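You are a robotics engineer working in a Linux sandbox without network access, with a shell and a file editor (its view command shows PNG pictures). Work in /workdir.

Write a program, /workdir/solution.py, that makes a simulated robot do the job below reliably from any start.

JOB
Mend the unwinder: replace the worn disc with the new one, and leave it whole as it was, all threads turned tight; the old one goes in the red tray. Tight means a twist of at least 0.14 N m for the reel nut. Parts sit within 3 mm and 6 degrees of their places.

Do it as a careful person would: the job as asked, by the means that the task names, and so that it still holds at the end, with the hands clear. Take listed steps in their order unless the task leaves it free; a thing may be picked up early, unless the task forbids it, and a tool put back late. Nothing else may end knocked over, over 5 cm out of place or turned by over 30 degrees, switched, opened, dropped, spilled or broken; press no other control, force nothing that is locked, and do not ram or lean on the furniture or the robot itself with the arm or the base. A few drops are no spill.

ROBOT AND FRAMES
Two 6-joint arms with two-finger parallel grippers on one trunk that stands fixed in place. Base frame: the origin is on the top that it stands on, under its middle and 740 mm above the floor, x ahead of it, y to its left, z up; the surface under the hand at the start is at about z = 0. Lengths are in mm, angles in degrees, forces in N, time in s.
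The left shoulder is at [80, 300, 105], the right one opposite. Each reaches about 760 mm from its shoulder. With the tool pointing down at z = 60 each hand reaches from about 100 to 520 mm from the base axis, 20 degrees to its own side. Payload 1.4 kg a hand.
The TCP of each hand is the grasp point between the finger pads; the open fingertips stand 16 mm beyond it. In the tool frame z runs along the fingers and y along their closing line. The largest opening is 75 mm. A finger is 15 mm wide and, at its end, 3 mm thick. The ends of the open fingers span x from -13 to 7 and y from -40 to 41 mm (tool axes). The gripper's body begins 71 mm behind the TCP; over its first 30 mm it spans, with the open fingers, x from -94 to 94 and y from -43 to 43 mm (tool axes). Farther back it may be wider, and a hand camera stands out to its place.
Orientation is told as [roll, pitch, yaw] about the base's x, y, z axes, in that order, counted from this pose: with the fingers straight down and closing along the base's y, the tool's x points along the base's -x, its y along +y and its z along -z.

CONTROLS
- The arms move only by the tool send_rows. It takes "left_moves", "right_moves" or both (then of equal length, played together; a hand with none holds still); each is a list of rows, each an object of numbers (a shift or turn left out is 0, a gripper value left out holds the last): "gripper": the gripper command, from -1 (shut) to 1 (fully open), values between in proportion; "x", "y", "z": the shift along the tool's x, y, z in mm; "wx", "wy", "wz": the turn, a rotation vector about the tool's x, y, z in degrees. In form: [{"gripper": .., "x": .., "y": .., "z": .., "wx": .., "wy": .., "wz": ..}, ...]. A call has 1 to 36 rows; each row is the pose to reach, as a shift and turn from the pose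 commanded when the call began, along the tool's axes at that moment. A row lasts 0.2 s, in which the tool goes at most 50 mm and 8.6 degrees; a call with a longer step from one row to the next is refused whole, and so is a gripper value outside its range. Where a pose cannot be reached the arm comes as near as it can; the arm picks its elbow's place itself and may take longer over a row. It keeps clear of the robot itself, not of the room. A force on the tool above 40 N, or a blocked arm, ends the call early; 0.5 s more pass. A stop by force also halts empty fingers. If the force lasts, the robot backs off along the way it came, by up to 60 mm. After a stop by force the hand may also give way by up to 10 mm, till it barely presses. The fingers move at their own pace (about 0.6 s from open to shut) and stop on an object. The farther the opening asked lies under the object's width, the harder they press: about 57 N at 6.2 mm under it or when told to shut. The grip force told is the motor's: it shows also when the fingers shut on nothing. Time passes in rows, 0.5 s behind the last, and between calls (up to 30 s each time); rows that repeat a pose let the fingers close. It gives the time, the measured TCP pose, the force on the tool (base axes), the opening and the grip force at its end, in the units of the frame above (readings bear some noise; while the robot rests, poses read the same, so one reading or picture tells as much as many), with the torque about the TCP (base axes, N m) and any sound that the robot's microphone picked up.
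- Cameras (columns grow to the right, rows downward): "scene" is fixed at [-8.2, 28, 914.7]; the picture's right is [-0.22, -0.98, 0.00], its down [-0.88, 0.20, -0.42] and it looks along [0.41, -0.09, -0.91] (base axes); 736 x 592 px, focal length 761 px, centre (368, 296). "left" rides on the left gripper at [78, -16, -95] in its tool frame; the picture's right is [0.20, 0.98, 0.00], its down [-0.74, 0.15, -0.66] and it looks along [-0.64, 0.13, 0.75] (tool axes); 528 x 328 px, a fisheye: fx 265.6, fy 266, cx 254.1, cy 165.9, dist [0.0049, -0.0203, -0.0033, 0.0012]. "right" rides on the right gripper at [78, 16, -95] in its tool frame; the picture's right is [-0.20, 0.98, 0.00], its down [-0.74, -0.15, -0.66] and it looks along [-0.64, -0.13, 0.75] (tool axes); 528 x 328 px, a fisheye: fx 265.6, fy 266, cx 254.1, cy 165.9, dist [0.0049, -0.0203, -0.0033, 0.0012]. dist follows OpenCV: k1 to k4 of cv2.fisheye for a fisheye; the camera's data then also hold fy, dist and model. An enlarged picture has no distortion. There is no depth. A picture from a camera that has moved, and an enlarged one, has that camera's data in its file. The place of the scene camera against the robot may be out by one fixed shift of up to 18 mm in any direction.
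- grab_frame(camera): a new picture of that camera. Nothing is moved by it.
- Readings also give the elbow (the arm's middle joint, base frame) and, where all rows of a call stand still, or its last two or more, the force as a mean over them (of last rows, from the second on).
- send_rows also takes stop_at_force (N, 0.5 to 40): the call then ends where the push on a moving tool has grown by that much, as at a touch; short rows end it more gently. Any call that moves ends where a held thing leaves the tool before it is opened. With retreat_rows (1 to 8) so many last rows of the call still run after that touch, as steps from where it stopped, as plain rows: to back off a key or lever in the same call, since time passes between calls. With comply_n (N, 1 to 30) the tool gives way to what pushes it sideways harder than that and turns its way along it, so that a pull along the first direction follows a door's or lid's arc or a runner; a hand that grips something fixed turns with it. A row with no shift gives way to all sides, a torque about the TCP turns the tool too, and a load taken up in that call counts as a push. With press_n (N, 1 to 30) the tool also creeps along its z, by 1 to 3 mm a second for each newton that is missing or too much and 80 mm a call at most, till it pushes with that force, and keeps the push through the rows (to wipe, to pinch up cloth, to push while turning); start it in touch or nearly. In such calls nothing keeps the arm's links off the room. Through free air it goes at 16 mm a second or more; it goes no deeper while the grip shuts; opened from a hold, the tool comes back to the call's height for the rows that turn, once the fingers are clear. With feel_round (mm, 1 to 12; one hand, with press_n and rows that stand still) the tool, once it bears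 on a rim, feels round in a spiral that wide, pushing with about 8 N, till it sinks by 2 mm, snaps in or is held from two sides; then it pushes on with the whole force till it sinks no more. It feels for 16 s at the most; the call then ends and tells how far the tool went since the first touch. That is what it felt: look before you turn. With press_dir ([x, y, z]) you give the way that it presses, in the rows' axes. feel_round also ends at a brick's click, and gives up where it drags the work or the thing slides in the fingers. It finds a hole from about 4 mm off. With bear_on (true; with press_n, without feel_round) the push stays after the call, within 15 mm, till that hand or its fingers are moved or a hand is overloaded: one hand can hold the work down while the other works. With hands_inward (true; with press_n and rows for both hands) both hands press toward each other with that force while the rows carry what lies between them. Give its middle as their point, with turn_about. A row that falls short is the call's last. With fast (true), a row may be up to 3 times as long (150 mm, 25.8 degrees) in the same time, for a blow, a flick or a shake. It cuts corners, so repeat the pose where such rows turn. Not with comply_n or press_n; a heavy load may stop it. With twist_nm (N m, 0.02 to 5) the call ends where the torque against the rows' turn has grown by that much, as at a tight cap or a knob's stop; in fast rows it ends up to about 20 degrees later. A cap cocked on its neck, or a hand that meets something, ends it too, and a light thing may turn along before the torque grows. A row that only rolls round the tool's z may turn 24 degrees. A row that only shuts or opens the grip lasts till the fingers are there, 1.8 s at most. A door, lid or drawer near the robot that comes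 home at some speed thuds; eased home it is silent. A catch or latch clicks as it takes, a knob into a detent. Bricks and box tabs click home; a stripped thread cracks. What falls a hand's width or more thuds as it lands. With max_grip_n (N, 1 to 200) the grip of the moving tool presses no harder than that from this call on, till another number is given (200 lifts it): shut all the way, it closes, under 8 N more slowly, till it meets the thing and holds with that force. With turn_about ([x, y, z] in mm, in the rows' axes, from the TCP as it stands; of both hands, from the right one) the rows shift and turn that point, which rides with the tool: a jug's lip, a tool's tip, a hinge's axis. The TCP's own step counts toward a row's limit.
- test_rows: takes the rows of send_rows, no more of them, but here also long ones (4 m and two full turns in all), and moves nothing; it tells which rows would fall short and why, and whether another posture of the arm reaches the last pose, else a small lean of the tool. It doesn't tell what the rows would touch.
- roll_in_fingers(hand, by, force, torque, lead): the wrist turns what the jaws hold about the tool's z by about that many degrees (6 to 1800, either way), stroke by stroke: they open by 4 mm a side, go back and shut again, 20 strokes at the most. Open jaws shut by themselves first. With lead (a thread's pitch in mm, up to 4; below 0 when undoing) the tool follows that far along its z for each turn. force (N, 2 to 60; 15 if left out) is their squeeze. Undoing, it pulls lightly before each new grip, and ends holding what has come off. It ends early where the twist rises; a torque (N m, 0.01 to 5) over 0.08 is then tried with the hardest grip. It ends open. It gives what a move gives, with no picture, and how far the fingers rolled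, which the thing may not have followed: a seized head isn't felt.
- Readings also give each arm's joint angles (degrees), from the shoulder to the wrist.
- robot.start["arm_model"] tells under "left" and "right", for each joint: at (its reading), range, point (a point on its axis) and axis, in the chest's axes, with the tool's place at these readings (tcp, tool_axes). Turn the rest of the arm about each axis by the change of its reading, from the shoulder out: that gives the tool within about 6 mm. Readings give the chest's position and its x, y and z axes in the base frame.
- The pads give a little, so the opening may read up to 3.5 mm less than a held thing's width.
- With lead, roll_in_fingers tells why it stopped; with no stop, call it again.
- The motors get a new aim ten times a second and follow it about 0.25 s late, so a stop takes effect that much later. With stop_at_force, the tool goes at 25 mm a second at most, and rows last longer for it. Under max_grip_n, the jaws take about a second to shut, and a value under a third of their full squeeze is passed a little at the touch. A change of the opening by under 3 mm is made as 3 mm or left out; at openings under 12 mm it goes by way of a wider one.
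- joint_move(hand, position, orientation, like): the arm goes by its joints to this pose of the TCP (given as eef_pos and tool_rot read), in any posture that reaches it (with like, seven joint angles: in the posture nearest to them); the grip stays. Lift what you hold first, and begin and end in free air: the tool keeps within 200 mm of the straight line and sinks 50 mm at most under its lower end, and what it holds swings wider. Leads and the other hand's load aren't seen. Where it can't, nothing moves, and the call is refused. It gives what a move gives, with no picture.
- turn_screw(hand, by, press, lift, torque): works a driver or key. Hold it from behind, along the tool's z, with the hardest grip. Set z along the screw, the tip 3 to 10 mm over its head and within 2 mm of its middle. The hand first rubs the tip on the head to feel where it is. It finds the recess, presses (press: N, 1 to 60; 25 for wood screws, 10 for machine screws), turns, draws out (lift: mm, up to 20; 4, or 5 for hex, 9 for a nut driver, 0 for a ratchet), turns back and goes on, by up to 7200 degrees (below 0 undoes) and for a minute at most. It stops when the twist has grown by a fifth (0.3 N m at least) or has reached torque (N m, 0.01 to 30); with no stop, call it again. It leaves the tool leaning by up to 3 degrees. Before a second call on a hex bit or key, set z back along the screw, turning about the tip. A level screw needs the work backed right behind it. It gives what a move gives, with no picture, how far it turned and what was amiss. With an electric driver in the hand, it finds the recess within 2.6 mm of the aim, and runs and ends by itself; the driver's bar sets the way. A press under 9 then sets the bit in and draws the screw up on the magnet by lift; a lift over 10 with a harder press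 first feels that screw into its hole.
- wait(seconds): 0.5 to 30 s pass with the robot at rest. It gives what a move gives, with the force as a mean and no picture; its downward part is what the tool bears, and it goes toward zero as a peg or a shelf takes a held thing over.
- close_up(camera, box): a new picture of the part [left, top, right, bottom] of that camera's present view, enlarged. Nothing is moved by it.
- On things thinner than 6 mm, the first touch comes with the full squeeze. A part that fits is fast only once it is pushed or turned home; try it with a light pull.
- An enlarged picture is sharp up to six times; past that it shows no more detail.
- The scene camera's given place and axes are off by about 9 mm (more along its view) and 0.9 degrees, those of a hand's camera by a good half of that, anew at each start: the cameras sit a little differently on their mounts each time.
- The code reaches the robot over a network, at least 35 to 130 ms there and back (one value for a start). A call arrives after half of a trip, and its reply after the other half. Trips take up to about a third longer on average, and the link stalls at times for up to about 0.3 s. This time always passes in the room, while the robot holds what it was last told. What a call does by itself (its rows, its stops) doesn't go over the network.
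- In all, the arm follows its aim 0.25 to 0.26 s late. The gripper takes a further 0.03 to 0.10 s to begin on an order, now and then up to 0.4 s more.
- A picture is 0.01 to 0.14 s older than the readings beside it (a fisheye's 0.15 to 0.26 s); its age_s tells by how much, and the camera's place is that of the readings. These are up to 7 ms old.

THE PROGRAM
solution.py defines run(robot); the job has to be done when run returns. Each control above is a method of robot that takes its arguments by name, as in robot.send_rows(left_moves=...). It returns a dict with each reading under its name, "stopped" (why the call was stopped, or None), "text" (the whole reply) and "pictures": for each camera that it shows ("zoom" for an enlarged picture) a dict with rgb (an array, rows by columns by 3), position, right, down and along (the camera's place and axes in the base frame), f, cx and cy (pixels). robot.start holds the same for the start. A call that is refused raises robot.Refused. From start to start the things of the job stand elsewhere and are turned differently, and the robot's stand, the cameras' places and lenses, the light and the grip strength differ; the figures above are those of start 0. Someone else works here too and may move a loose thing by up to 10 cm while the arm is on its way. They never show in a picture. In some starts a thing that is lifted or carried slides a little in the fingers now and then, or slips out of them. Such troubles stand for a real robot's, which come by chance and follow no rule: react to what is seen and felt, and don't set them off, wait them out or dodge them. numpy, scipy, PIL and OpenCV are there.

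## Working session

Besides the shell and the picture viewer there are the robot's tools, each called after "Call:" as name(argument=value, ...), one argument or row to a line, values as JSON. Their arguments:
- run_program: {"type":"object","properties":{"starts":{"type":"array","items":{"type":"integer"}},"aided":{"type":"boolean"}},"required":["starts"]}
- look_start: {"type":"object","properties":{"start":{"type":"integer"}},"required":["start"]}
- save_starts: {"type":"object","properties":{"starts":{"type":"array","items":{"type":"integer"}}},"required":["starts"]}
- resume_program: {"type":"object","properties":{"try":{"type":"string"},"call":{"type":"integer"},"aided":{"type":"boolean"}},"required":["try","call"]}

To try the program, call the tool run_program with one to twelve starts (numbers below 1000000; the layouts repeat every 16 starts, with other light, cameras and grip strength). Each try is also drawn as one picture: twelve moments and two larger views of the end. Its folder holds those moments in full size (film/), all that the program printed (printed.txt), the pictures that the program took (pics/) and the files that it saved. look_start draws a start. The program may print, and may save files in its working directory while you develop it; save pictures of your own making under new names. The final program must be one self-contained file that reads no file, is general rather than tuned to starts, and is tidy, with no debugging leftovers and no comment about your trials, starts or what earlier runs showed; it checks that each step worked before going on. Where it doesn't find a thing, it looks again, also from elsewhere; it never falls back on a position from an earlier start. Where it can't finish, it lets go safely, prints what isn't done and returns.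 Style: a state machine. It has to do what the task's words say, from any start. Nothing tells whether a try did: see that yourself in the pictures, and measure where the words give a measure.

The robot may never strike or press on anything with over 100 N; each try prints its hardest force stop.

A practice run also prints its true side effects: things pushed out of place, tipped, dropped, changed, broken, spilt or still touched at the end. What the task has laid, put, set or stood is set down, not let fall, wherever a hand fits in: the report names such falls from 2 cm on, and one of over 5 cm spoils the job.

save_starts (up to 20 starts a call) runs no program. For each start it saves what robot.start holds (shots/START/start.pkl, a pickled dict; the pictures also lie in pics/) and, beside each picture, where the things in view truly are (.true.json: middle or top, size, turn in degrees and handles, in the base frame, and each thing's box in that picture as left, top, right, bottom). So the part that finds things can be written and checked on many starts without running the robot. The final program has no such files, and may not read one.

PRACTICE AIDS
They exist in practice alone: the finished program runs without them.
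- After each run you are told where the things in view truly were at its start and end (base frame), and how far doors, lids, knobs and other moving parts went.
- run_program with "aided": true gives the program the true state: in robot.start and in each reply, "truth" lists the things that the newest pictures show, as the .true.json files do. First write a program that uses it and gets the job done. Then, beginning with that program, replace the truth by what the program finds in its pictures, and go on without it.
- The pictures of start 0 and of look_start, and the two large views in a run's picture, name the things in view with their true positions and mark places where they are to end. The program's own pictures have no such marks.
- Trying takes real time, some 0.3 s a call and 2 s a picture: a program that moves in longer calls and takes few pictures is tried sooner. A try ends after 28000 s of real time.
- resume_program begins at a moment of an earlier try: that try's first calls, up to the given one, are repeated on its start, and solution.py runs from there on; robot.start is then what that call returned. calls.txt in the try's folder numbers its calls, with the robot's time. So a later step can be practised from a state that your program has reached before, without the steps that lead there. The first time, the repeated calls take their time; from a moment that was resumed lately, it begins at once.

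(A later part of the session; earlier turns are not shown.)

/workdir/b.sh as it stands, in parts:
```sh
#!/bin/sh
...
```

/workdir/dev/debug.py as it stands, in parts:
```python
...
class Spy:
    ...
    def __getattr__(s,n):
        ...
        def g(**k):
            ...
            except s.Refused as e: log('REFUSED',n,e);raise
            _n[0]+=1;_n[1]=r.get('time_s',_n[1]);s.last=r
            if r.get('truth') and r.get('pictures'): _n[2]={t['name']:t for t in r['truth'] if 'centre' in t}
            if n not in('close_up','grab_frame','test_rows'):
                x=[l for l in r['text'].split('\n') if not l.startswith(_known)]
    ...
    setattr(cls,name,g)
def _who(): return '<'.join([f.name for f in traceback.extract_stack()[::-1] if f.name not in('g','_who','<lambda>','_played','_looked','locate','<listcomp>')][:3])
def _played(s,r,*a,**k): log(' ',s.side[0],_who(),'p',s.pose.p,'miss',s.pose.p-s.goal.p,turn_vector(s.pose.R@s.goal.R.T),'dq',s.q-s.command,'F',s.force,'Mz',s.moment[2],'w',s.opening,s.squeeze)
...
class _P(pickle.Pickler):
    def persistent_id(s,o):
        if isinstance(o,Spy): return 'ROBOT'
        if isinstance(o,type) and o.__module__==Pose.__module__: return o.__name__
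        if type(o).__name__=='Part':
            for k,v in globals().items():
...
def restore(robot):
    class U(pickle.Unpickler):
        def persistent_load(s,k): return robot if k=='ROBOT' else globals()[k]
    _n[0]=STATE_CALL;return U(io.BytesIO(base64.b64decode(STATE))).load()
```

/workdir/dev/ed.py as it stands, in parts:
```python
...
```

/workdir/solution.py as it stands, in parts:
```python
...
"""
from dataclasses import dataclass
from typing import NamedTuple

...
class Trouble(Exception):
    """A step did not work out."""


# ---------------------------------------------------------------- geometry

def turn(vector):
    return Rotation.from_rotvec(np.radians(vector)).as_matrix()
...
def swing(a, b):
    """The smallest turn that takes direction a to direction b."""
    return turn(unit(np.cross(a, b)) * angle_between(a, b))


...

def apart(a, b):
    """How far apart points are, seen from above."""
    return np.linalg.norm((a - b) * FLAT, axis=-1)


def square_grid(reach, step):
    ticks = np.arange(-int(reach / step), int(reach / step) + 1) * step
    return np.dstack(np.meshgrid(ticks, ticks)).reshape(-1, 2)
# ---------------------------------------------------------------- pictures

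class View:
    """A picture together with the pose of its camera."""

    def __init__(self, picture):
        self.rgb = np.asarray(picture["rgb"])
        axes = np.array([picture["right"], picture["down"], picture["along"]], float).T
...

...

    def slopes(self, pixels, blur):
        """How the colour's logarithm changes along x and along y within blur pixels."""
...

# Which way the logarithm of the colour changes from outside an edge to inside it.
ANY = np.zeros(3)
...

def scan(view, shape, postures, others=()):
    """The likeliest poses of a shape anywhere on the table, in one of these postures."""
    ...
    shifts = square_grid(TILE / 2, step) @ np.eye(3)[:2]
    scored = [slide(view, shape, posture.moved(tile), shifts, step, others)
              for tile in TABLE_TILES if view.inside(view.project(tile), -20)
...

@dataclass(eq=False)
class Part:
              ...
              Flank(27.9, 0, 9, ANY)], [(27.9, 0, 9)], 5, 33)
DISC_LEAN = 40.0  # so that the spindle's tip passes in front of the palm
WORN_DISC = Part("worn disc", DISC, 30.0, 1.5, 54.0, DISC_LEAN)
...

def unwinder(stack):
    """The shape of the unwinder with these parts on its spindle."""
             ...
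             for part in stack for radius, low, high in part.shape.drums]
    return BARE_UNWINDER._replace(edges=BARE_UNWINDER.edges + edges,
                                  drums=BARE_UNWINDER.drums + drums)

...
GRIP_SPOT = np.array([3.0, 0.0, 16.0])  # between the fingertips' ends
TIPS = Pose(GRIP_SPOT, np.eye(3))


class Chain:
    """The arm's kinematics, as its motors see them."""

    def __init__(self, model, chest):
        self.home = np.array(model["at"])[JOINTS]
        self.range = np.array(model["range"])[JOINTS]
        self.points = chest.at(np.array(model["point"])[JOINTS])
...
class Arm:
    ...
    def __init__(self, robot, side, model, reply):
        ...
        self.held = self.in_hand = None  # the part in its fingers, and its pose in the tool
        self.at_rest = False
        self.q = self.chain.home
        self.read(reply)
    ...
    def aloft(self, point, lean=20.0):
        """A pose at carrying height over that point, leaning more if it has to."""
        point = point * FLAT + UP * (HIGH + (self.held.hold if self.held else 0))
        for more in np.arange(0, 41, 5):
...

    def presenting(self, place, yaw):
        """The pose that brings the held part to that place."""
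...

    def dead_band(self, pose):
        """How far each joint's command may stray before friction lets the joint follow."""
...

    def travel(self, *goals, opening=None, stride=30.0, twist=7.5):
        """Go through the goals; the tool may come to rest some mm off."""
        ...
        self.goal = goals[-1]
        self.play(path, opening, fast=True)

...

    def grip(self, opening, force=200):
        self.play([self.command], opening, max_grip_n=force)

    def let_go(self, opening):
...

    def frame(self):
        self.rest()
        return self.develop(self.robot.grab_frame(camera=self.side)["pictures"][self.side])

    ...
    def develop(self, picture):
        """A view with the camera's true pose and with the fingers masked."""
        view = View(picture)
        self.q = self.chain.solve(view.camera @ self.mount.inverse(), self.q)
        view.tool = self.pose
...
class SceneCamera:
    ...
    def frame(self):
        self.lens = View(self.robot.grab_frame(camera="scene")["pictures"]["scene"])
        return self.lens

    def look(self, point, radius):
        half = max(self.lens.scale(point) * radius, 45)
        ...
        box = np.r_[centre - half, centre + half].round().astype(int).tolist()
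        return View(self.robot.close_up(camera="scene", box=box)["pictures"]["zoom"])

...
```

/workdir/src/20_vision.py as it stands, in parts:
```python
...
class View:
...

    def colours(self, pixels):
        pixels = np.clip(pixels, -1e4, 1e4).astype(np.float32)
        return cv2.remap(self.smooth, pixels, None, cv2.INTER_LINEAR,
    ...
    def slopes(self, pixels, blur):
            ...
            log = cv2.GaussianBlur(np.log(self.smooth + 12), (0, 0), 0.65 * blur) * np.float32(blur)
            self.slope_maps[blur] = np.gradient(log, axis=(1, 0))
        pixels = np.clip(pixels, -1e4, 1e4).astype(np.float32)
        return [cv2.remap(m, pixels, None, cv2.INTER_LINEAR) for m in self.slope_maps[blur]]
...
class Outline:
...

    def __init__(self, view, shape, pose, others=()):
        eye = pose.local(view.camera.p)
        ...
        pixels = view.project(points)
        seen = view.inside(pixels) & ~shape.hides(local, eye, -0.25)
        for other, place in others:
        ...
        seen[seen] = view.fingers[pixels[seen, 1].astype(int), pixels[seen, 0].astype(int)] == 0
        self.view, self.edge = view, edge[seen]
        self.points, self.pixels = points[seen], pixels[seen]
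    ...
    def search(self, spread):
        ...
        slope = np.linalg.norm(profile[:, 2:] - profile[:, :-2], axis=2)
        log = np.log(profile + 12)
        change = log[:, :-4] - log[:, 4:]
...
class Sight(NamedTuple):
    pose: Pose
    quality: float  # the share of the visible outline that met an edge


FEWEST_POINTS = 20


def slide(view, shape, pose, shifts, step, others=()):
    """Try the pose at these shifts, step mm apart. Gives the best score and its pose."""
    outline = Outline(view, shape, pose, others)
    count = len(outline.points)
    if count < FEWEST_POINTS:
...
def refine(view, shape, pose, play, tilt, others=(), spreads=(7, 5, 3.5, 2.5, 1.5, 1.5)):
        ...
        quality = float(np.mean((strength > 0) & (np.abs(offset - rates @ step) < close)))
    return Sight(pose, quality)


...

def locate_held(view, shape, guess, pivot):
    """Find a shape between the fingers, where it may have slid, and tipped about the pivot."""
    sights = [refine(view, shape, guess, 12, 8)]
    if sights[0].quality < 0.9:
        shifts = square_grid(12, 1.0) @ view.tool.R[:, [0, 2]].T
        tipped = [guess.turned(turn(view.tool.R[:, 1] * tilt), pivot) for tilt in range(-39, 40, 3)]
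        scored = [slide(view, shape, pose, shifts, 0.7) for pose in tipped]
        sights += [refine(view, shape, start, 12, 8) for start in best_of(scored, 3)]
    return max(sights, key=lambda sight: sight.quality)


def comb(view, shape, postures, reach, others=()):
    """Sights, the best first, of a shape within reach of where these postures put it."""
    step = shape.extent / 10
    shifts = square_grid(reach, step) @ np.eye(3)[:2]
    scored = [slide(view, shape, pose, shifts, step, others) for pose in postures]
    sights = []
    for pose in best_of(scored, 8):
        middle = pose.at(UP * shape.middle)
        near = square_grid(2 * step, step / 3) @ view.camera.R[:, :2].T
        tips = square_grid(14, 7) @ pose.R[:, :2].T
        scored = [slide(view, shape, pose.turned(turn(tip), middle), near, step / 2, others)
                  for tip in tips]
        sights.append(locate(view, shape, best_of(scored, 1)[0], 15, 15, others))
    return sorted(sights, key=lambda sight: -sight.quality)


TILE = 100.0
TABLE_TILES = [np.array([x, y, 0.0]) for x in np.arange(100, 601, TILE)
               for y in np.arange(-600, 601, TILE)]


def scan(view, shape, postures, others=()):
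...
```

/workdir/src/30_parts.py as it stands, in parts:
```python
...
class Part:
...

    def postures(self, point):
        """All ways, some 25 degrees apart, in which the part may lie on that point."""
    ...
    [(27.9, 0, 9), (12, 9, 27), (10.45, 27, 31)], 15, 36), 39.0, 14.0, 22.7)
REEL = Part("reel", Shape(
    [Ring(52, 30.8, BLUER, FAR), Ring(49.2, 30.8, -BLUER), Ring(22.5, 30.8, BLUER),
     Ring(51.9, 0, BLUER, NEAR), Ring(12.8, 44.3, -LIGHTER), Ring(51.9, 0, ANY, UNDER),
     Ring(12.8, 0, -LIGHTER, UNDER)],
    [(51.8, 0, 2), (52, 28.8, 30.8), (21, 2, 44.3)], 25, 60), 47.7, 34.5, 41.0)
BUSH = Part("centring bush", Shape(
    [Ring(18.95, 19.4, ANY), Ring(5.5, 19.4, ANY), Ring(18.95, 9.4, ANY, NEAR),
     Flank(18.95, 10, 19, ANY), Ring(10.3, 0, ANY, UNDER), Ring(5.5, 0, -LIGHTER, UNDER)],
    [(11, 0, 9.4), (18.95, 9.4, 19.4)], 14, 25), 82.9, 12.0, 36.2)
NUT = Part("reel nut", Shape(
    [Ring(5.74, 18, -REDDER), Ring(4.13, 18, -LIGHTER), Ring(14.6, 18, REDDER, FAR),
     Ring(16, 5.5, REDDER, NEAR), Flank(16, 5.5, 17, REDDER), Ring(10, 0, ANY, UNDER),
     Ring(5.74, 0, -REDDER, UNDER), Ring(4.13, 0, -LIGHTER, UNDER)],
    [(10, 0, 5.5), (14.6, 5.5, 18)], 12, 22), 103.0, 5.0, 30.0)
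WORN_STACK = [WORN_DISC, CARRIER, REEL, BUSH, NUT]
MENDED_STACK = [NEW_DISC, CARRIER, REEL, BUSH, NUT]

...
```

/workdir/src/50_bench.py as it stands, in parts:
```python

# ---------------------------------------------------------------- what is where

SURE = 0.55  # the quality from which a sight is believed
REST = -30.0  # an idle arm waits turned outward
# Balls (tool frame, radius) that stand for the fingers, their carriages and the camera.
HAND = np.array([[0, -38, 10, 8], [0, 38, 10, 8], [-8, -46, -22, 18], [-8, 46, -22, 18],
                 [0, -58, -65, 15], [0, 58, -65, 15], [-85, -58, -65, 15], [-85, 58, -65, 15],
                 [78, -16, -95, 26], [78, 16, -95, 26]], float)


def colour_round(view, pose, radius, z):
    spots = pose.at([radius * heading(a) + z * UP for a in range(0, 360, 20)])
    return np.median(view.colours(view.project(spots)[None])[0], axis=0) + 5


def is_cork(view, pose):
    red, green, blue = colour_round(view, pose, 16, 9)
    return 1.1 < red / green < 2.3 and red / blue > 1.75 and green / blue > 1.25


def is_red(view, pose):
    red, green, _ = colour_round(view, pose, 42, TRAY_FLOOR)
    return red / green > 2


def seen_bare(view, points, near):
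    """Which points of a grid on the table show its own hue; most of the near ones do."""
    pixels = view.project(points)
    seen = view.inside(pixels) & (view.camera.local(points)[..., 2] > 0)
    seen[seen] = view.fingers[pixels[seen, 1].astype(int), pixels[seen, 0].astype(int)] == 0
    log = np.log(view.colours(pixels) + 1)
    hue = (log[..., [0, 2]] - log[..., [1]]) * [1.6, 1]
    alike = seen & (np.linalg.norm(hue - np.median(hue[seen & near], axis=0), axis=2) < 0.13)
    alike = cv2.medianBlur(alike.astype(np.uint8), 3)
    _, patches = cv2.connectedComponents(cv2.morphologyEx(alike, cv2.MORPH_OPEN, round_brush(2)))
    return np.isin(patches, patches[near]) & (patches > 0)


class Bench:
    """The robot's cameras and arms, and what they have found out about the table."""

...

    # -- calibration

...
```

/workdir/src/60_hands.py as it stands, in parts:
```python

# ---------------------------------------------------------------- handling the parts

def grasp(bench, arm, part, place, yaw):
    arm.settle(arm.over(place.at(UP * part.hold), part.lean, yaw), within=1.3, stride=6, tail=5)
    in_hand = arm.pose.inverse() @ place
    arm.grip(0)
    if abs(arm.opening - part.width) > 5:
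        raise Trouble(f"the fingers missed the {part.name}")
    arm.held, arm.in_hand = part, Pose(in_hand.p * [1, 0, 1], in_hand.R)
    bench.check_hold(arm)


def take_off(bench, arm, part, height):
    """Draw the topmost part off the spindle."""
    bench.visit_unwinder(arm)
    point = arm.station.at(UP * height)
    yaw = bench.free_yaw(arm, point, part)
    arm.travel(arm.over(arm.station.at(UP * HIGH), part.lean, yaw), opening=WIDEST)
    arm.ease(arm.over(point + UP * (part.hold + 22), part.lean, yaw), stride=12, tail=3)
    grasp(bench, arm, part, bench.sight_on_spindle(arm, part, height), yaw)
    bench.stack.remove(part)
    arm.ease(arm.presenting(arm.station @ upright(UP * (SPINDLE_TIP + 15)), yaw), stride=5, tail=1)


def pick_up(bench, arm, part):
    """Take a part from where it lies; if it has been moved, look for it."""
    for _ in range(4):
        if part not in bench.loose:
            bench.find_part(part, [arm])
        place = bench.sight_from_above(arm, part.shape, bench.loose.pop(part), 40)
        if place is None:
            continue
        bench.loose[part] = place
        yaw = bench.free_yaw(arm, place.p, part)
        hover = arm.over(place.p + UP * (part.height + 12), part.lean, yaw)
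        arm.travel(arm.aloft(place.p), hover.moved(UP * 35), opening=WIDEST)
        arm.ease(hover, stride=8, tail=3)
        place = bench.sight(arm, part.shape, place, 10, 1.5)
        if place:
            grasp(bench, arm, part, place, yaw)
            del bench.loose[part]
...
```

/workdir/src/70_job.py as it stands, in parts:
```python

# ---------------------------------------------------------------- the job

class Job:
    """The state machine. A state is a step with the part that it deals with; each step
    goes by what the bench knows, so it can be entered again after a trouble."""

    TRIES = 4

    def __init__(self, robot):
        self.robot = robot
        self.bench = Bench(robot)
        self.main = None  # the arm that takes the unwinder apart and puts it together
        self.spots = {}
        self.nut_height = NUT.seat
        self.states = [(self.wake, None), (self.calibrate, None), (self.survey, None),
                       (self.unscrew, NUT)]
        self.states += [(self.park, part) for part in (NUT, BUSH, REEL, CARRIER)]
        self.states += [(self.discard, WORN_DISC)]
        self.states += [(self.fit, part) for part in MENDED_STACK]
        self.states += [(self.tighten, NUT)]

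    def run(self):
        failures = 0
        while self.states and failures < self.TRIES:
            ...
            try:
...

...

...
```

```bash
cd /workdir && python3 - <<'E'
exec(open('dev/ed.py').read())
sub(20,'''            self.slope_maps[blur] = np.gradient(log, axis=(1, 0))
''','''            clear = cv2.dilate(self.fingers, round_brush(int(blur)))[..., None] == 0
            self.slope_maps[blur] = [slope * clear for slope in np.gradient(log, axis=(1, 0))]
''')
sub(20,"    def __init__(self, view, shape, pose, others=()):","    def __init__(self, view, shape, pose, others=(), cropped=True):")
span(20,"        seen = view.inside(pixels) & ~shape.hides","        self.view, self.edge",'''        seen = ~shape.hides(local, eye, -0.25)
        for other, place in others:
            seen &= ~other.hides(place.local(points), place.local(view.camera.p), 1.0)
        if cropped:
            seen &= view.shows(pixels)
''')
sub(20,'''    def colours(self, pixels):
''','''    def shows(self, pixels):
        """Which pixels lie in the picture and not on a finger."""
        seen = self.inside(pixels)
        seen[seen] = self.fingers[pixels[seen, 1].astype(int), pixels[seen, 0].astype(int)] == 0
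        return seen

    def colours(self, pixels):
''')
span(50,"    seen = view.inside(pixels) &","    log = np.log",'''    seen = view.shows(pixels) & (view.camera.local(points)[..., 2] > 0)
''')
sub(20,'''    outline = Outline(view, shape, pose, others)
    count = len''','''    outline = Outline(view, shape, pose, others, cropped=np.abs(shifts).max() < 20)
    count = len''')
E
cat > dev/t7.py <<'E'
exec(open('/workdir/dev/ba.py').read())
def nut(D): return Shape([Ring(D['tr'],D['tz'],REDDER,FAR),Ring(D['br'],D['bz'],REDDER,NEAR),Flank(16,5.5,17,REDDER),Ring(D['cr'],0,ANY,UNDER),Ring(D['c2'],D['cz'],ANY,UNDER),Ring(5.74,0,-REDDER,UNDER),Ring(4.13,0,-LIGHTER,UNDER)],[(min(D['cr'],D['c2']),0,D['cz']),(14.6,max(D['cz'],5.5),18)],12,22)
D=dict(tr=15.3,tz=17.5,br=15.5,bz=5.5,cr=10,c2=10,cz=5.)
obs=[];C={(r[5:],c):Pose(*p) for r,c,n,p,q in pickle.load(open('dev/comb.pkl','rb'))}
for run,cs in [('017_start1',(467,471)),('017_start13',(401,405)),('017_start2',(484,488)),('017_start9',(468,472))]:
    V=views(run)
    for c in cs:
        v=unpack(V[c]);p=C[run,cs[0]].at(UP*9);s=locate(v,nut(D),Pose(p+UP*9,turn([180,0,0])),12,2);obs.append([v,s.pose,nut,1.])
bundle(obs,D,['tr','br','cr','c2','cz','bz'])
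it=[]
for v,P,*_ in obs[1::2]:
    c=v.project(P.at(UP*9)).astype(int);h=int(v.scale(P.p)*21);im=np.pad(br(v.rgb),((200,200),(200,200),(0,0)));k=400/(2*h)
    crop=cv2.resize(im[c[1]-h+200:c[1]+h+200,c[0]-h+200:c[0]+h+200],(400,400),interpolation=cv2.INTER_CUBIC);o=Outline(v,nut(D),P);e,w=o.search(1.5)
    it.append(('',dots(crop,(o.pixels-(c-h)+.5)*k-.5,(w>0)&(abs(e)<1.2))))
sheet(it,4,400)
E
python3 dev/t7.py
```

```text
Traceback (most recent call last):
  File "/workdir/dev/t7.py", line 9, in <module>
    bundle(obs,D,['tr','br','cr','c2','cz','bz'])
    ~~~~~~^^^^^^^^^^^^^^^^^^^^^^^^^^^^^^^^^^^^^^^
  File "<string>", line 8, in bundle
  File "/workdir/src/20_vision.py", line 191, in search
    profile = sum(self.view.colours(line + s * self.tangents[:, None])
              ~~~^^^^^^^^^^^^^^^^^^^^^^^^^^^^^^^^^^^^^^^^^^^^^^^^^^^^^
  File "/workdir/src/20_vision.py", line 191, in <genexpr>
    profile = sum(self.view.colours(line + s * self.tangents[:, None])
                  ~~~~~~~~~~~~~~~~~^^^^^^^^^^^^^^^^^^^^^^^^^^^^^^^^^^^
  File "/workdir/src/20_vision.py", line 53, in colours
    return cv2.remap(self.smooth, pixels, None, cv2.INTER_LINEAR,
           ~~~~~~~~~^^^^^^^^^^^^^^^^^^^^^^^^^^^^^^^^^^^^^^^^^^^^^
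cv2.error: OpenCV(4.12.0) /io/opencv/modules/imgproc/src/imgwarp.cpp:1703: error: (-215:Assertion failed) !_map1.empty() in function 'remap'
```

View /workdir/pics/a.png

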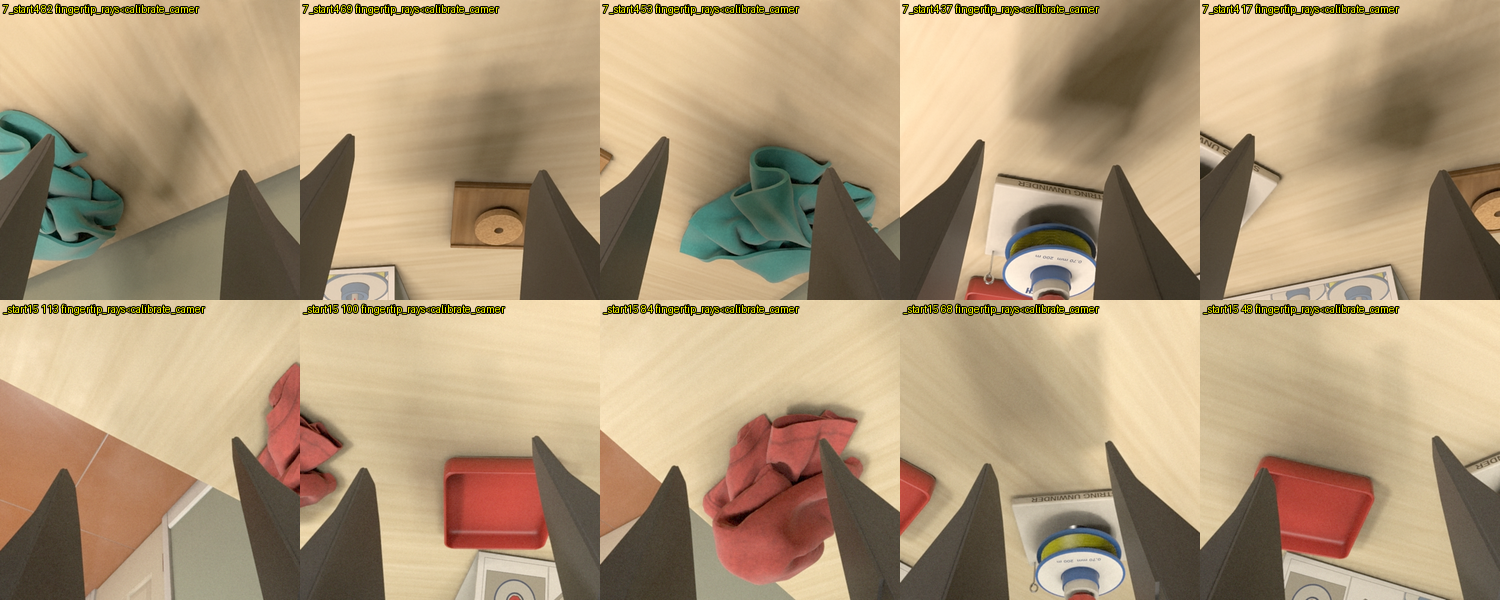

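```bash
cd /workdir && rm pics/a.png; sed -i "s/(468,472)/(468,)/; s/obs\[1::2\]/obs[1::2]+obs[2:3]/" dev/t7.py && python3 dev/t7.py
```

```text
{'tr': '15.94~0.02', 'br': '16.13~0.02', 'cr': '10.66~0.01', 'c2': '10.84~0.02', 'cz': '4.23~0.03', 'bz': '6.12~0.05'} q [0.9  0.91 0.88 0.91 0.82 0.82 0.88]
```

View /workdir/pics/a.png

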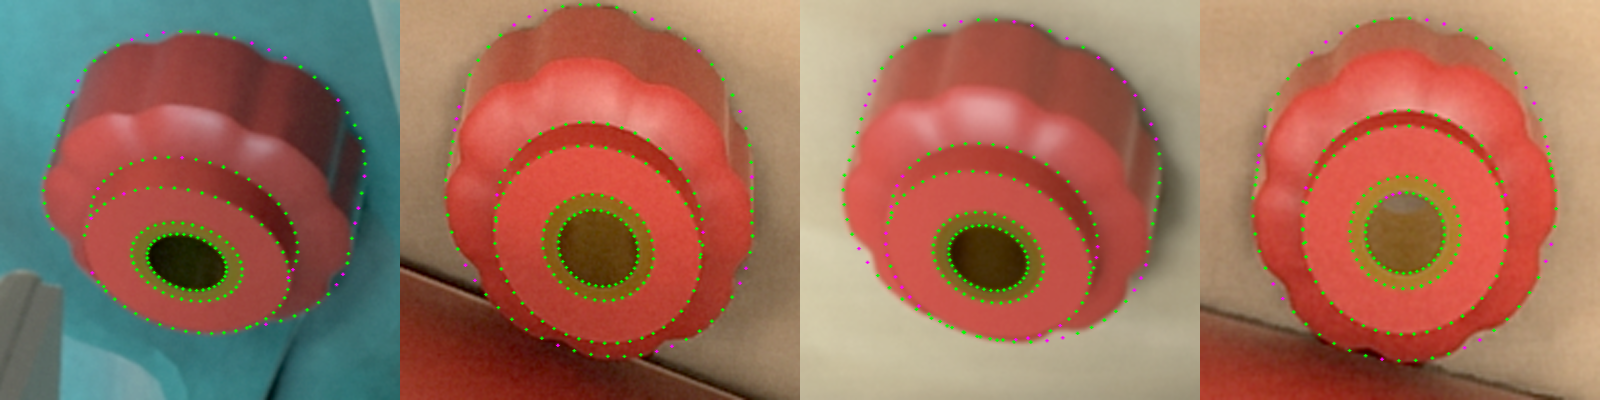

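```bash
cd /workdir && cat > dev/t7.py <<'E'
exec(open('/workdir/dev/ba.py').read())
C={(r[5:],c):Pose(*p) for r,c,n,p,q in pickle.load(open('dev/comb.pkl','rb'))}
def go(bl,D,free,L):
    obs=[]
    for run,cs in L:
        V=views(run)
        obs+=[[unpack(V[c]),C[run,c],bl,3.] for c in cs]
    bundle(obs,D,free)
go(lambda D:BUSH.shape._replace(edges=BUSH.shape.edges[:4]+[Ring(D['a'],0,ANY,UNDER),Ring(5.5,0,-LIGHTER,UNDER),Ring(D['b'],9.4,ANY,UNDER),Ring(18.95,9.4,ANY,UNDER)],drums=[(10.,0,9.4),(18.95,9.4,19.4)]),dict(a=10.3,b=12.),['a','b'],[('017_start11',(360,364)),('017_start13',(393,397))])
go(lambda D:REEL.shape._replace(edges=REEL.shape.edges[:5]+[Ring(D['a'],0,ANY,UNDER),Ring(D['b'],0,-LIGHTER,UNDER),Ring(D['c'],28.3,-BLUER,UNDER)]),dict(a=51.9,b=12.8,c=45.),['a','b','c'],[('017_start11',(352,356)),('017_start1',(451,455)),('017_start2',(468,472))])
E
python3 dev/t7.py
```

```text
{'a': '10.20~0.01', 'b': '11.92~0.01'} q [0.83 0.89 0.93 0.95]
{'a': '52.14~0.01', 'b': '12.62~0.01', 'c': '45.05~0.01'} q [0.75 0.74 0.79 0.63 0.79 0.75]
```

```bash
cd /workdir && python3 - <<'E'
exec(open('dev/ed.py').read())
span(30,'REEL = Part(','WORN_STACK =','''REEL = Part("reel", Shape(
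    [Ring(52, 30.8, BLUER, FAR), Ring(49.2, 30.8, -BLUER), Ring(22.5, 30.8, BLUER),
     Ring(51.9, 0, BLUER, NEAR), Ring(12.8, 44.3, -LIGHTER), Ring(52.1, 0, ANY, UNDER),
     Ring(12.6, 0, -LIGHTER, UNDER)],
    [(51.8, 0, 2), (52, 28.8, 30.8), (44, 2, 28.8), (21, 30.8, 44.3)], 25, 60), 47.7, 34.5, 41.0)
BUSH = Part("centring bush", Shape(
    [Ring(18.95, 19.4, ANY), Ring(5.5, 19.4, ANY), Ring(18.95, 9.4, ANY, NEAR),
     Flank(18.95, 10, 19, ANY), Ring(10.2, 0, ANY, UNDER), Ring(5.5, 0, -LIGHTER, UNDER),
     Ring(11.9, 9.4, ANY, UNDER), Ring(18.95, 9.4, ANY, UNDER)],
    [(10.2, 0, 9.4), (11.8, 3, 9.4), (18.95, 9.4, 19.4)], 14, 25), 82.9, 12.0, 36.2)
NUT = Part("reel nut", Shape(
    [Ring(5.74, 18, -REDDER), Ring(4.13, 18, -LIGHTER), Ring(15.7, 17.35, REDDER, FAR),
     Ring(16, 5.5, REDDER, NEAR), Flank(16, 5.5, 17, REDDER), Ring(10.7, 0, ANY, UNDER),
     Ring(10.8, 4.2, ANY, UNDER), Ring(5.74, 0, -REDDER, UNDER), Ring(4.13, 0, -LIGHTER, UNDER)],
    [(10.7, 0, 5.5), (14.6, 5.5, 18)], 12, 22), 103.0, 5.0, 30.0)
''')
sub(20,'''    quality: float  # the share of the visible outline that met an edge
''','''    quality: float  # the share of the visible outline that met an edge
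    points: int = 0

    @property
    def evidence(self):
        return (self.quality - 0.4) * np.sqrt(self.points)
''')
sub(20,"    return Sight(pose, quality)\n","    return Sight(pose, quality, len(offset))\n")
span(20,"def comb(","TILE = 100.0",'''def comb(view, shape, postures, reach, others=()):
    """Sights, the best first, of a shape within reach of where these postures put it."""
    def closer(pose):
        middle = pose.at(UP * shape.middle)
        near = square_grid(2 * step, step / 3) @ view.camera.R[:, :2].T
        tipped = [slide(view, shape, pose.turned(turn(tip), middle), near, step / 2, others)
                  for tip in square_grid(14, 7) @ pose.R[:, :2].T]
        return [locate(view, shape, start, 15, 15, others) for start in best_of(tipped, 1) + [pose]]

    step = shape.extent / 10
    shifts = square_grid(reach, step) @ np.eye(3)[:2]
    scored = [slide(view, shape, pose, shifts, step, others) for pose in postures]
    sights = [sight for pose in best_of(scored, 6) for sight in closer(pose)]
    best = max(sights, key=lambda sight: sight.evidence).pose
    for axis in (UP, -UP, -best.axis):
        R = swing(UP, axis + 1e-6)
        sights += closer(Pose(best.at(UP * shape.middle) - R[:, 2] * shape.middle, R))
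    return sorted(sights, key=lambda sight: -sight.evidence)


''')
E
cat > dev/t6.py <<'E'
exec(open('/workdir/dev/ba.py').read())
names={'new disc':NEW_DISC,'string reel':REEL,'centring bush':BUSH,'reel nut':NUT,'reel hub':CARRIER,'worn disc':WORN_DISC}
rng=np.random.default_rng(0);good={};neg={}
for run in sorted(glob.glob('runs/'+sys.argv[1]+'*')):
    V=views(run)
    for c,n in re.findall(r'\[(\d+) \d+s\] HAND2? (.*)',open(run+'/log.txt').read()):
        e=V[int(c)];T=e['truth'].get(n);part=names[n]
        if not T: continue
        v=unpack(e);p=np.array(T['centre'])
        if len(sys.argv)>3:
            if rng.random()<.35: continue
            part=[NUT,BUSH,CARRIER,NEW_DISC,REEL][rng.integers(5)];n=[k for k in names if names[k] is part][0];T=e['truth'].get(n)
            S=[s for s in comb(v,part.shape,part.postures(p*FLAT),70) if not T or apart(s.pose.p,np.array(T['centre']))>35]
            if S: s=S[0];neg.setdefault(n,[]).append(f'{s.evidence:.1f}'+(f'({run[14:]}:{c} q{s.quality:.2f} n{s.points} z{part.foot(s.pose)[2]:.0f})' if s.evidence>2.8 else ''))
            continue
        if not re.search(sys.argv[2],n) or ('unwinder base' in e['truth'] and apart(p,np.array(e['truth']['unwinder base']['centre']))<5): continue
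        s=comb(v,part.shape,part.postures((p+rng.uniform(-30,30,3))*FLAT),70)[0];tilt=angle_between(s.pose.axis,UP);d=s.pose.at(UP*part.height/2)-p
        if length(d)<30 and abs(wrap(tilt-T['tilt'],180 if part.shape is DISC else 360))<5: good.setdefault(n,[]).append(f'{s.quality:.2f}/{s.evidence:.1f}')
        else: print(run[14:],c,n[-4:],f'q {s.quality:.2f} n {s.points} tilt {tilt:.0f}/{T["tilt"]}',d.round().astype(int))
for k,v in {**good,**neg}.items(): print(k,*v)
E
python3 dev/t6.py 017 'new|string|bush|nut' > /tmp/a.txt & python3 dev/t6.py 017 . neg > /tmp/b.txt; wait; cat /tmp/a.txt /tmp/b.txt
```

```text
2 452 disc q 0.86 n 192 tilt 67/0 [-42   4 -17]
2 456 disc q 0.79 n 192 tilt 141/0 [35 32  4]
6 367 disc q 0.50 n 192 tilt 88/57 [-18 -42  -6]
6 371 disc q 0.35 n 191 tilt 120/57 [ 48 -32  10]
9 460 bush q 0.67 n 178 tilt 111/60 [-52   0  -1]
9 464 bush q 0.86 n 146 tilt 107/60 [ -6 -64 -58]
9 472  nut q 0.37 n 198 tilt 118/180 [ 67 -19   6]
new disc 0.97/7.9 0.96/7.5 0.98/8.0 0.97/7.9 0.97/8.0 0.98/8.1 0.98/8.0 0.98/7.8
string reel 0.83/7.0 0.83/6.3 0.82/6.8 0.75/5.4 0.84/7.1 0.80/5.7 0.82/7.2 0.70/4.5 0.77/6.4 0.78/6.3
centring bush 0.99/6.8 0.99/6.8 0.85/6.8 0.92/7.7 0.96/8.4 0.97/8.3 0.98/6.6 0.97/6.3 0.96/6.5 0.85/5.2
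reel nut 0.89/7.1 0.93/7.4 0.86/5.4 0.88/5.6 0.89/7.1 0.91/7.5 0.81/5.9 0.82/6.2 0.81/4.6 0.88/5.4 0.88/4.1
reel hub 7.8(1:435 q0.98 n182 z-2) 0.3 1.8 4.0(1:471 q0.78 n110 z-19) 1.2 1.6 4.1(2:460 q0.68 n221 z-25) 2.0 0.8 7.2(9:444 q0.96 n166 z-3) -1.4 2.5
centring bush 1.0 4.7(13:372 q0.81 n129 z-12) 2.9(13:376 q0.65 n133 z-25) 3.6(13:388 q0.67 n180 z7) 4.9(13:393 q0.85 n118 z10) 5.9(13:401 q0.92 n132 z-2) 5.3(6:380 q0.86 n133 z46) 3.0(6:396 q0.69 n109 z16)
new disc 2.0 2.1 4.5(11:376 q0.73 n190 z40) 1.3 0.6 1.0 5.1(9:472 q0.82 n150 z-4)
string reel 1.8 -4.0 -0.3 -1.8 0.8 -1.4 2.6 -3.5 0.1 -0.9 -0.7
reel nut 0.4 -0.3 -0.6 1.1 0.8 0.3 -0.5
```

```bash
cd /workdir && cat > dev/t8.py <<'E'
exec(open('/workdir/dev/ba.py').read())
def hue(c): l=np.log(c+4.);return np.stack([l[...,0]-l[...,1],l[...,2]-l[...,1],l[...,1]],-1)
R={};TB={}
for run in sorted(glob.glob('runs/01[457]*')):
    L=load(run);tb={}
    for e in L:
        if e['tag'].startswith('fingertip'):
            v=unpack(e);tb.setdefault(e['side'],[]).append(np.median(v.smooth[:150].reshape(-1,3),0))
    tb={k:hue(np.median(x,0)) for k,x in tb.items()};TB[run]=tb
    for x in tb.values(): R.setdefault('table',[]).append(np.r_[x,x])
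    for e in L:
        if e['fits'] and e['side']!='scene' and re.search('check_hold|set_down|pick_up',e['tag']) and e['fits'][0]['q']>.8:
            f=e['fits'][0];P=Pose(*f['pose']);ps=[p for p in WORN_STACK if p.shape.middle==f['middle'] and f['tilt']!=1.5 or p.shape.middle==f['middle'] and 'pick_up' in e['tag']]
            if not ps: continue
            part=ps[0];v=unpack(e);r,lo,hi=max(part.shape.drums) if part is not REEL else (21,31,44)
            pts=P.at([k*r*heading(a)+UP*(lo+hi)/2 for k in(.6,.85) for a in range(0,360,15)]);px=v.project(pts);px=px[v.shows(px)]
            h=hue(v.colours(px[None])[0])-tb[e['side']];n=part.name
            if part is WORN_DISC and np.median(h[:,1])<-.1: n='cork'
            R.setdefault(n,[]).append(np.percentile(h,[20,80],axis=0).ravel())
pickle.dump(TB,open('dev/tb.pkl','wb'))
for k,x in R.items():
    x=np.array(x);print(f'{k:14}',len(x),'lo',x[:,:3].min(0),np.median(x[:,:3],0),'hi',np.median(x[:,3:],0),x[:,3:].max(0))
E
python3 dev/t8.py
```

```text
table          34 lo [-0.02 -0.38  4.73] [ 0.14 -0.28  5.01] hi [ 0.14 -0.28  5.01] [ 0.28 -0.13  5.26]
reel nut       27 lo [ 0.22 -0.75 -2.39] [ 0.57 -0.15 -1.99] hi [ 1.08  0.05 -1.31] [ 1.25  0.18 -0.79]
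centring bush  33 lo [-0.23 -0.   -1.43] [-0.08  0.07 -0.82] hi [-0.05  0.14 -0.11] [0.02 0.17 0.22]
reel           22 lo [-0.95  0.43 -2.93] [-0.78  0.67 -2.35] hi [-0.47  0.82 -0.98] [-0.16  0.94 -0.31]
reel hub       25 lo [-0.25  0.02 -1.23] [-0.12  0.09 -0.78] hi [-0.07  0.19 -0.56] [ 0.02  0.23 -0.04]
worn disc      10 lo [-0.22 -0.1  -1.71] [-0.06 -0.04 -1.5 ] hi [ 0.07  0.14 -0.85] [ 0.11  0.17 -0.46]
cork           30 lo [ 0.17 -0.68 -1.97] [ 0.19 -0.49 -1.32] hi [ 0.27 -0.28 -0.87] [ 0.34 -0.23 -0.17]
```

```bash
cd /workdir && cp -r src /tmp/src_before && python3 - <<'E'
exec(open('dev/ed.py').read())
sub(10,"from dataclasses import dataclass\n","from copy import copy\nfrom dataclasses import dataclass\n")
sub(10,"\n\n\n\n\ndef apart","\n\n\ndef apart")
sub(10,'''    """The smallest turn that takes direction a to direction b."""
    return turn(unit(np.cross(a, b)) * angle_between(a, b))''','''    """The smallest turn that takes direction a to direction b."""
    return turn(unit(np.cross(a, b + 1e-6)) * angle_between(a, b))''')
# ---- vision
sub(20,"# ---------------------------------------------------------------- pictures","\n\n# ---------------------------------------------------------------- pictures")
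sub(20,"    def __init__(self, picture):\n","    def __init__(self, picture, table=None):\n        self.table = table  # the table's colour, as this camera sees it\n")
sub(20,'''    def slopes(self, pixels, blur):''','''    def colours_at(self, points):
        pixels = self.project(points)
        return self.colours(pixels[None])[0, self.shows(pixels)]

    def only(self, mask):
        """The same view with everything outside the mask ignored."""
        view = copy(self)
        view.fingers, view.slope_maps = self.fingers | (mask == 0), {}
        return view

    def slopes(self, pixels, blur):''')
sub(20,'''# Which way the logarithm''','''class Tint(NamedTuple):
    """Bounds on how much redder, bluer and lighter than the table a thing looks, as logarithms."""
    red: tuple
    blue: tuple
    light: tuple = (-9.0, 9.0)

    def matches(self, view, colours):
        red, green, blue = np.moveaxis(np.log((colours + 4) / (view.table + 4)), -1, 0)
        return np.all([(low < value) & (value < high) for value, (low, high)
                       in zip((red - green, blue - green, green), self)], axis=0)

    def fills(self, view, pose, radius, z):
        """Whether the view shows this tint on most of a disc round the pose's z axis."""
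        spots = [radius * share * heading(a) + z * UP
                 for share in (0.6, 0.85) for a in range(0, 360, 15)]
        alike = self.matches(view, view.colours_at(pose.at(spots)))
        return alike.sum() > 0.6 * len(alike)


# Which way the logarithm''')
span(20,"def locate_held(","def comb(",'''def locate_held(view, shape, guess, pivot):
    """Find a shape between the fingers, where it may have slid, and tipped about the pivot."""
    sight = refine(view, shape, guess, 12, 8)
    if sight.quality > 0.75 and length(sight.pose.p - guess.p) < 2:
        return sight
    shifts = square_grid(12, 1.0) @ view.tool.R[:, [0, 2]].T
    tipped = [guess.turned(turn(view.tool.R[:, 1] * tilt), pivot) for tilt in range(-60, 61, 3)]
    scored = [slide(view, shape, pose, shifts, 0.7) for pose in tipped]
    sights = [refine(view, shape, start, 12, 8) for start in best_of(scored, 3)]
    return max(sights + [sight], key=lambda sight: sight.evidence)


''')
sub(20,'''def comb(view, shape, postures, reach, others=()):
    """Sights, the best first, of a shape within reach of where these postures put it."""''','''def comb(view, shape, tint, postures, reach, others=()):
    """Sights, the best first, of a shape within reach of where these postures put it."""''')
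sub(20,'''    scored = [slide(view, shape, pose, shifts, step, others) for pose in postures]
''','''    mask = cv2.erode(tint.matches(view, view.smooth).astype(np.uint8), round_brush(2))
    if not np.any(mask > view.fingers):
        return []
    tinted = view.only(cv2.dilate(mask, round_brush(3 + int(2 * step * view.scale(postures[0].p)))))
    scored = [slide(tinted, shape, pose, shifts, step) for pose in postures]
''')
sub(20,"swing(UP, axis + 1e-6)","swing(UP, axis)")
sub(20,'''def scan(view, shape, postures, others=()):''','''def scan(view, shape, postures):''')
sub(20,"posture.moved(tile), shifts, step, others)","posture.moved(tile), shifts, step)")
# ---- parts
span(30,"@dataclass(eq=False)","    @property\n    def radius",'''class Grip(NamedTuple):
    """Where the fingers can take a part. Lean is the angle between the hand and the part's axis."""
    height: float
    width: float
    lean: float = 0.0
    give: float = 180.0  # how far the lean may differ
    aside: float = 0.0


@dataclass(eq=False)
class Part:
    """A part that goes on the spindle. Heights count from its underside."""
    name: str
    shape: Shape
    tint: Tint
    seat: float  # its height over the table in the whole unwinder
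    grip: Grip  # the one for the spindle: with no lean the hand could not lift it off
    other_grips: list  # for when it has fallen over

''')
span(30,"DISC_LEAN = 40.0","WORN_STACK =",'''CORK = Tint((0.08, 0.5), (-1.0, -0.12))
DARK = Tint((-0.3, 0.3), (-0.2, 0.3), (-9.0, -0.35))
CREAM = Tint((-0.35, 0.05), (0.0, 0.35))
BLUE = Tint((-2.0, -0.1), (0.35, 2.0))
RED = Tint((0.3, 3.0), (-0.8, 0.5))
# The discs are held with more lean, so that the spindle's tip passes in front of the palm.
WORN_DISC = Part("worn disc", DISC, DARK, 30.0, Grip(1.5, 54, 40, 6), [Grip(4.5, 54)])
NEW_DISC = Part("new disc", DISC, CORK, 30.0, Grip(2.8, 54, 40, 6), [Grip(4.5, 54)])
HUB = Part("reel hub", Shape(
    [Ring(27.9, 9, ANY), Ring(27.9, 0, ANY, NEAR), Ring(10.45, 31, ANY), Ring(5.5, 31, -LIGHTER),
     Flank(12, 11, 27, ANY), *DISC_UNDERSIDE],
    [(27.9, 0, 9), (12, 9, 27), (10.45, 27, 31)], 15, 36),
    CREAM, 39.0, Grip(14, 22.7, 20, 22), [Grip(4.5, 54)])
REEL = Part("reel", Shape(
    [Ring(52, 30.8, BLUER, FAR), Ring(49.2, 30.8, -BLUER), Ring(22.5, 30.8, BLUER),
     Ring(51.9, 0, BLUER, NEAR), Ring(12.8, 44.3, -LIGHTER), Ring(52.1, 0, ANY, UNDER),
     Ring(12.6, 0, -LIGHTER, UNDER)],
    [(51.8, 0, 2), (52, 28.8, 30.8), (44, 2, 28.8), (21, 30.8, 44.3)], 25, 60),
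    BLUE, 47.7, Grip(34.5, 41, 20, 22),
    [Grip(41, 41, 0, 50), Grip(1, 41, 180, 50, 31), Grip(1, 41, 180, 50, -31)])
BUSH = Part("centring bush", Shape(
    [Ring(18.95, 19.4, ANY), Ring(5.5, 19.4, ANY), Ring(18.95, 9.4, ANY, NEAR),
     Flank(18.95, 10, 19, ANY), Ring(10.2, 0, ANY, UNDER), Ring(5.5, 0, -LIGHTER, UNDER),
     Ring(11.9, 9.4, ANY, UNDER), Ring(18.95, 9.4, ANY, UNDER)],
    [(10.2, 0, 9.4), (11.8, 3, 9.4), (18.95, 9.4, 19.4)], 14, 25),
    CREAM, 82.9, Grip(12, 36.2, 20, 22), [Grip(14.4, 36.2)])
NUT = Part("reel nut", Shape(
    [Ring(5.74, 18, -REDDER), Ring(4.13, 18, -LIGHTER), Ring(15.7, 17.35, REDDER, FAR),
     Ring(16, 5.5, REDDER, NEAR), Flank(16, 5.5, 17, REDDER), Ring(10.7, 0, ANY, UNDER),
     Ring(10.8, 4.2, ANY, UNDER), Ring(5.74, 0, -REDDER, UNDER), Ring(4.13, 0, -LIGHTER, UNDER)],
    [(10.7, 0, 5.5), (14.6, 5.5, 18)], 12, 22),
    RED, 103.0, Grip(5, 30, 20, 22), [Grip(11.5, 30)])
''')
span(30,"WORN_STACK =",None,'''WORN_STACK = [WORN_DISC, HUB, REEL, BUSH, NUT]
MENDED_STACK = [NEW_DISC, HUB, REEL, BUSH, NUT]

SPINDLE_TIP = 118.5
THREAD_START = 110.6  # where the nut rests before it is turned
PITCH = 1.25
SPINDLE = Shape([Flank(4.96, 34, 99, ANY), Flank(3.88, 104, 116, ANY), Ring(2.95, SPINDLE_TIP, ANY)],
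                [(4.96, 30, 101), (3.88, 101, 116.5)], 112)
BARE_UNWINDER = Shape(
    oblong(75, 65, 16, BLUER, FAR)
    + [Ring(18.7, 29.7, ANY), Ring(21.6, 16, -LIGHTER, NEAR), *SPINDLE.edges],
    [(18.7, 16, 29.7), *SPINDLE.drums], 70, 85, 180)
TRAY = Shape(oblong(65, 65, 29, REDDER, FAR) + oblong(59, 59, 2, REDDER, NEAR), [], 15, 90, 90)
TRAY_FLOOR = 4.0
BOARD_TOP = 16.0


def unwinder(stack, bare=BARE_UNWINDER):
    """The shape of the unwinder with parts at these heights on its spindle."""
    edges = [edge.raised(z) for part, z in stack.items() for edge in part.shape.edges]
    drums = [(radius, low + z, high + z)
             for part, z in stack.items() for radius, low, high in part.shape.drums]
    return bare._replace(edges=bare.edges + edges, drums=bare.drums + drums)
''')
# ---- arm
sub(40,"TIPS = Pose(GRIP_SPOT, np.eye(3))\n",'''TIPS = Pose(GRIP_SPOT, np.eye(3))
PADS = np.array([-1.0, 0.0, 11.0])
LEANS = (-33.0, 45.0)  # beyond these the gripper's body or the camera would meet the table


def lean_against(axis):
    """How far the hand leans against an axis that is given in the tool's frame."""
    return float(np.degrees(np.arctan2(-axis[0], -axis[2])))
''')
sub(40,'''        self.at_rest = False
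        self.q = self.chain.home''','''        self.held_width = 0.0
        self.at_rest = False
        self.q = self.chain.home''')
sub(40,"(HIGH + (self.held.hold if self.held else 0))","(HIGH + (self.held.grip.height if self.held else 0))")
span(40,"    def presenting(self, place, yaw):","    def dead_band",'''    def way_down(self, pose):
        """The two poses by which the hand comes down to that one from carrying height."""
        way = (pose.at(GRIP_SPOT) - self.foot) * FLAT
        top = self.aloft(self.foot + unit(way) * max(length(way), 200))
        lift = top.at(GRIP_SPOT)[2] - pose.at(GRIP_SPOT)[2]
        while lift > 0 and not self.reaches(pose.moved(UP * lift)):
            lift -= 10
        return top, pose.moved(UP * max(lift, 0))

    def presenting(self, point, yaw):
        """The pose that sets the held part on that point, as upright as the hand can lean."""
        R = self.over(point, np.clip(lean_against(self.in_hand.axis), *LEANS), yaw).R
        if angle_between(R @ self.in_hand.axis, UP) < 6:
            R = swing(R @ self.in_hand.axis, UP) @ R
        return Pose(point - self.held.foot(Pose(np.zeros(3), R) @ self.in_hand), R)

    @property
    def yaw(self):
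        return wrap(bearing(self.goal.R[:, 1]) - 90 - bearing(self.goal.at(GRIP_SPOT) - self.foot))

''')
sub(40,'''    def grip(self, opening, force=200):
        self.play([self.command], opening, max_grip_n=force)
''','''    def rise(self):
        self.travel(*self.way_down(self.goal)[::-1], stride=20)

    def grip(self, opening):
        self.play([self.command], opening, max_grip_n=200)
''')
sub(40,'''    def frame(self):
        self.rest()
        return self.develop(''','''    def learn_table(self):
        near = self.goal.at(GRIP_SPOT) * FLAT + square_grid(60, 10) @ np.eye(3)[:2]
        self.lens.table = np.median(self.frame().colours_at(near), axis=0)

    def frame(self):
        self.rest()
        return self.develop(''')
sub(40,"        view = View(picture)\n","        view = View(picture, self.lens.table)\n")
sub(40,'''["pictures"]["scene"])
        return self.lens''','''["pictures"]["scene"])
        middle = [230, 0, 0] + square_grid(150, 10) @ np.diag([1, 3, 0])[:2]
        self.lens.table = np.median(self.lens.colours_at(middle), axis=0)
        return self.lens''')
sub(40,'''        return View(self.robot.close_up(camera="scene", box=box)["pictures"]["zoom"])''','''        picture = self.robot.close_up(camera="scene", box=box)["pictures"]["zoom"]
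        return View(picture, self.lens.table)''')
E
python3 - <<'E'
s=open('/workdir/src/50_bench.py').read()
tail=s[s.index("    # -- calibration"):]
bare=s[s.index("def seen_bare"):s.index("class Bench")]
open('/workdir/src/50_bench.py','w').write('''

# ---------------------------------------------------------------- what is where

SURE = 0.55  # the quality from which a sight is believed
REST = -30.0  # an idle arm waits turned outward


class Bench:
    """The robot's cameras and arms, and what they have found out about the things."""

    def __init__(self, robot):
        self.scene = SceneCamera(robot)
        self.arms = [Arm(robot, side, robot.start["arm_model"][side], robot.start)
                     for side in ("left", "right")]
        self.active = None  # the arm that is out over the table
        self.stack = {part: part.seat for part in WORN_STACK}  # heights on the spindle
        self.loose = {}  # the poses of the parts that lie elsewhere
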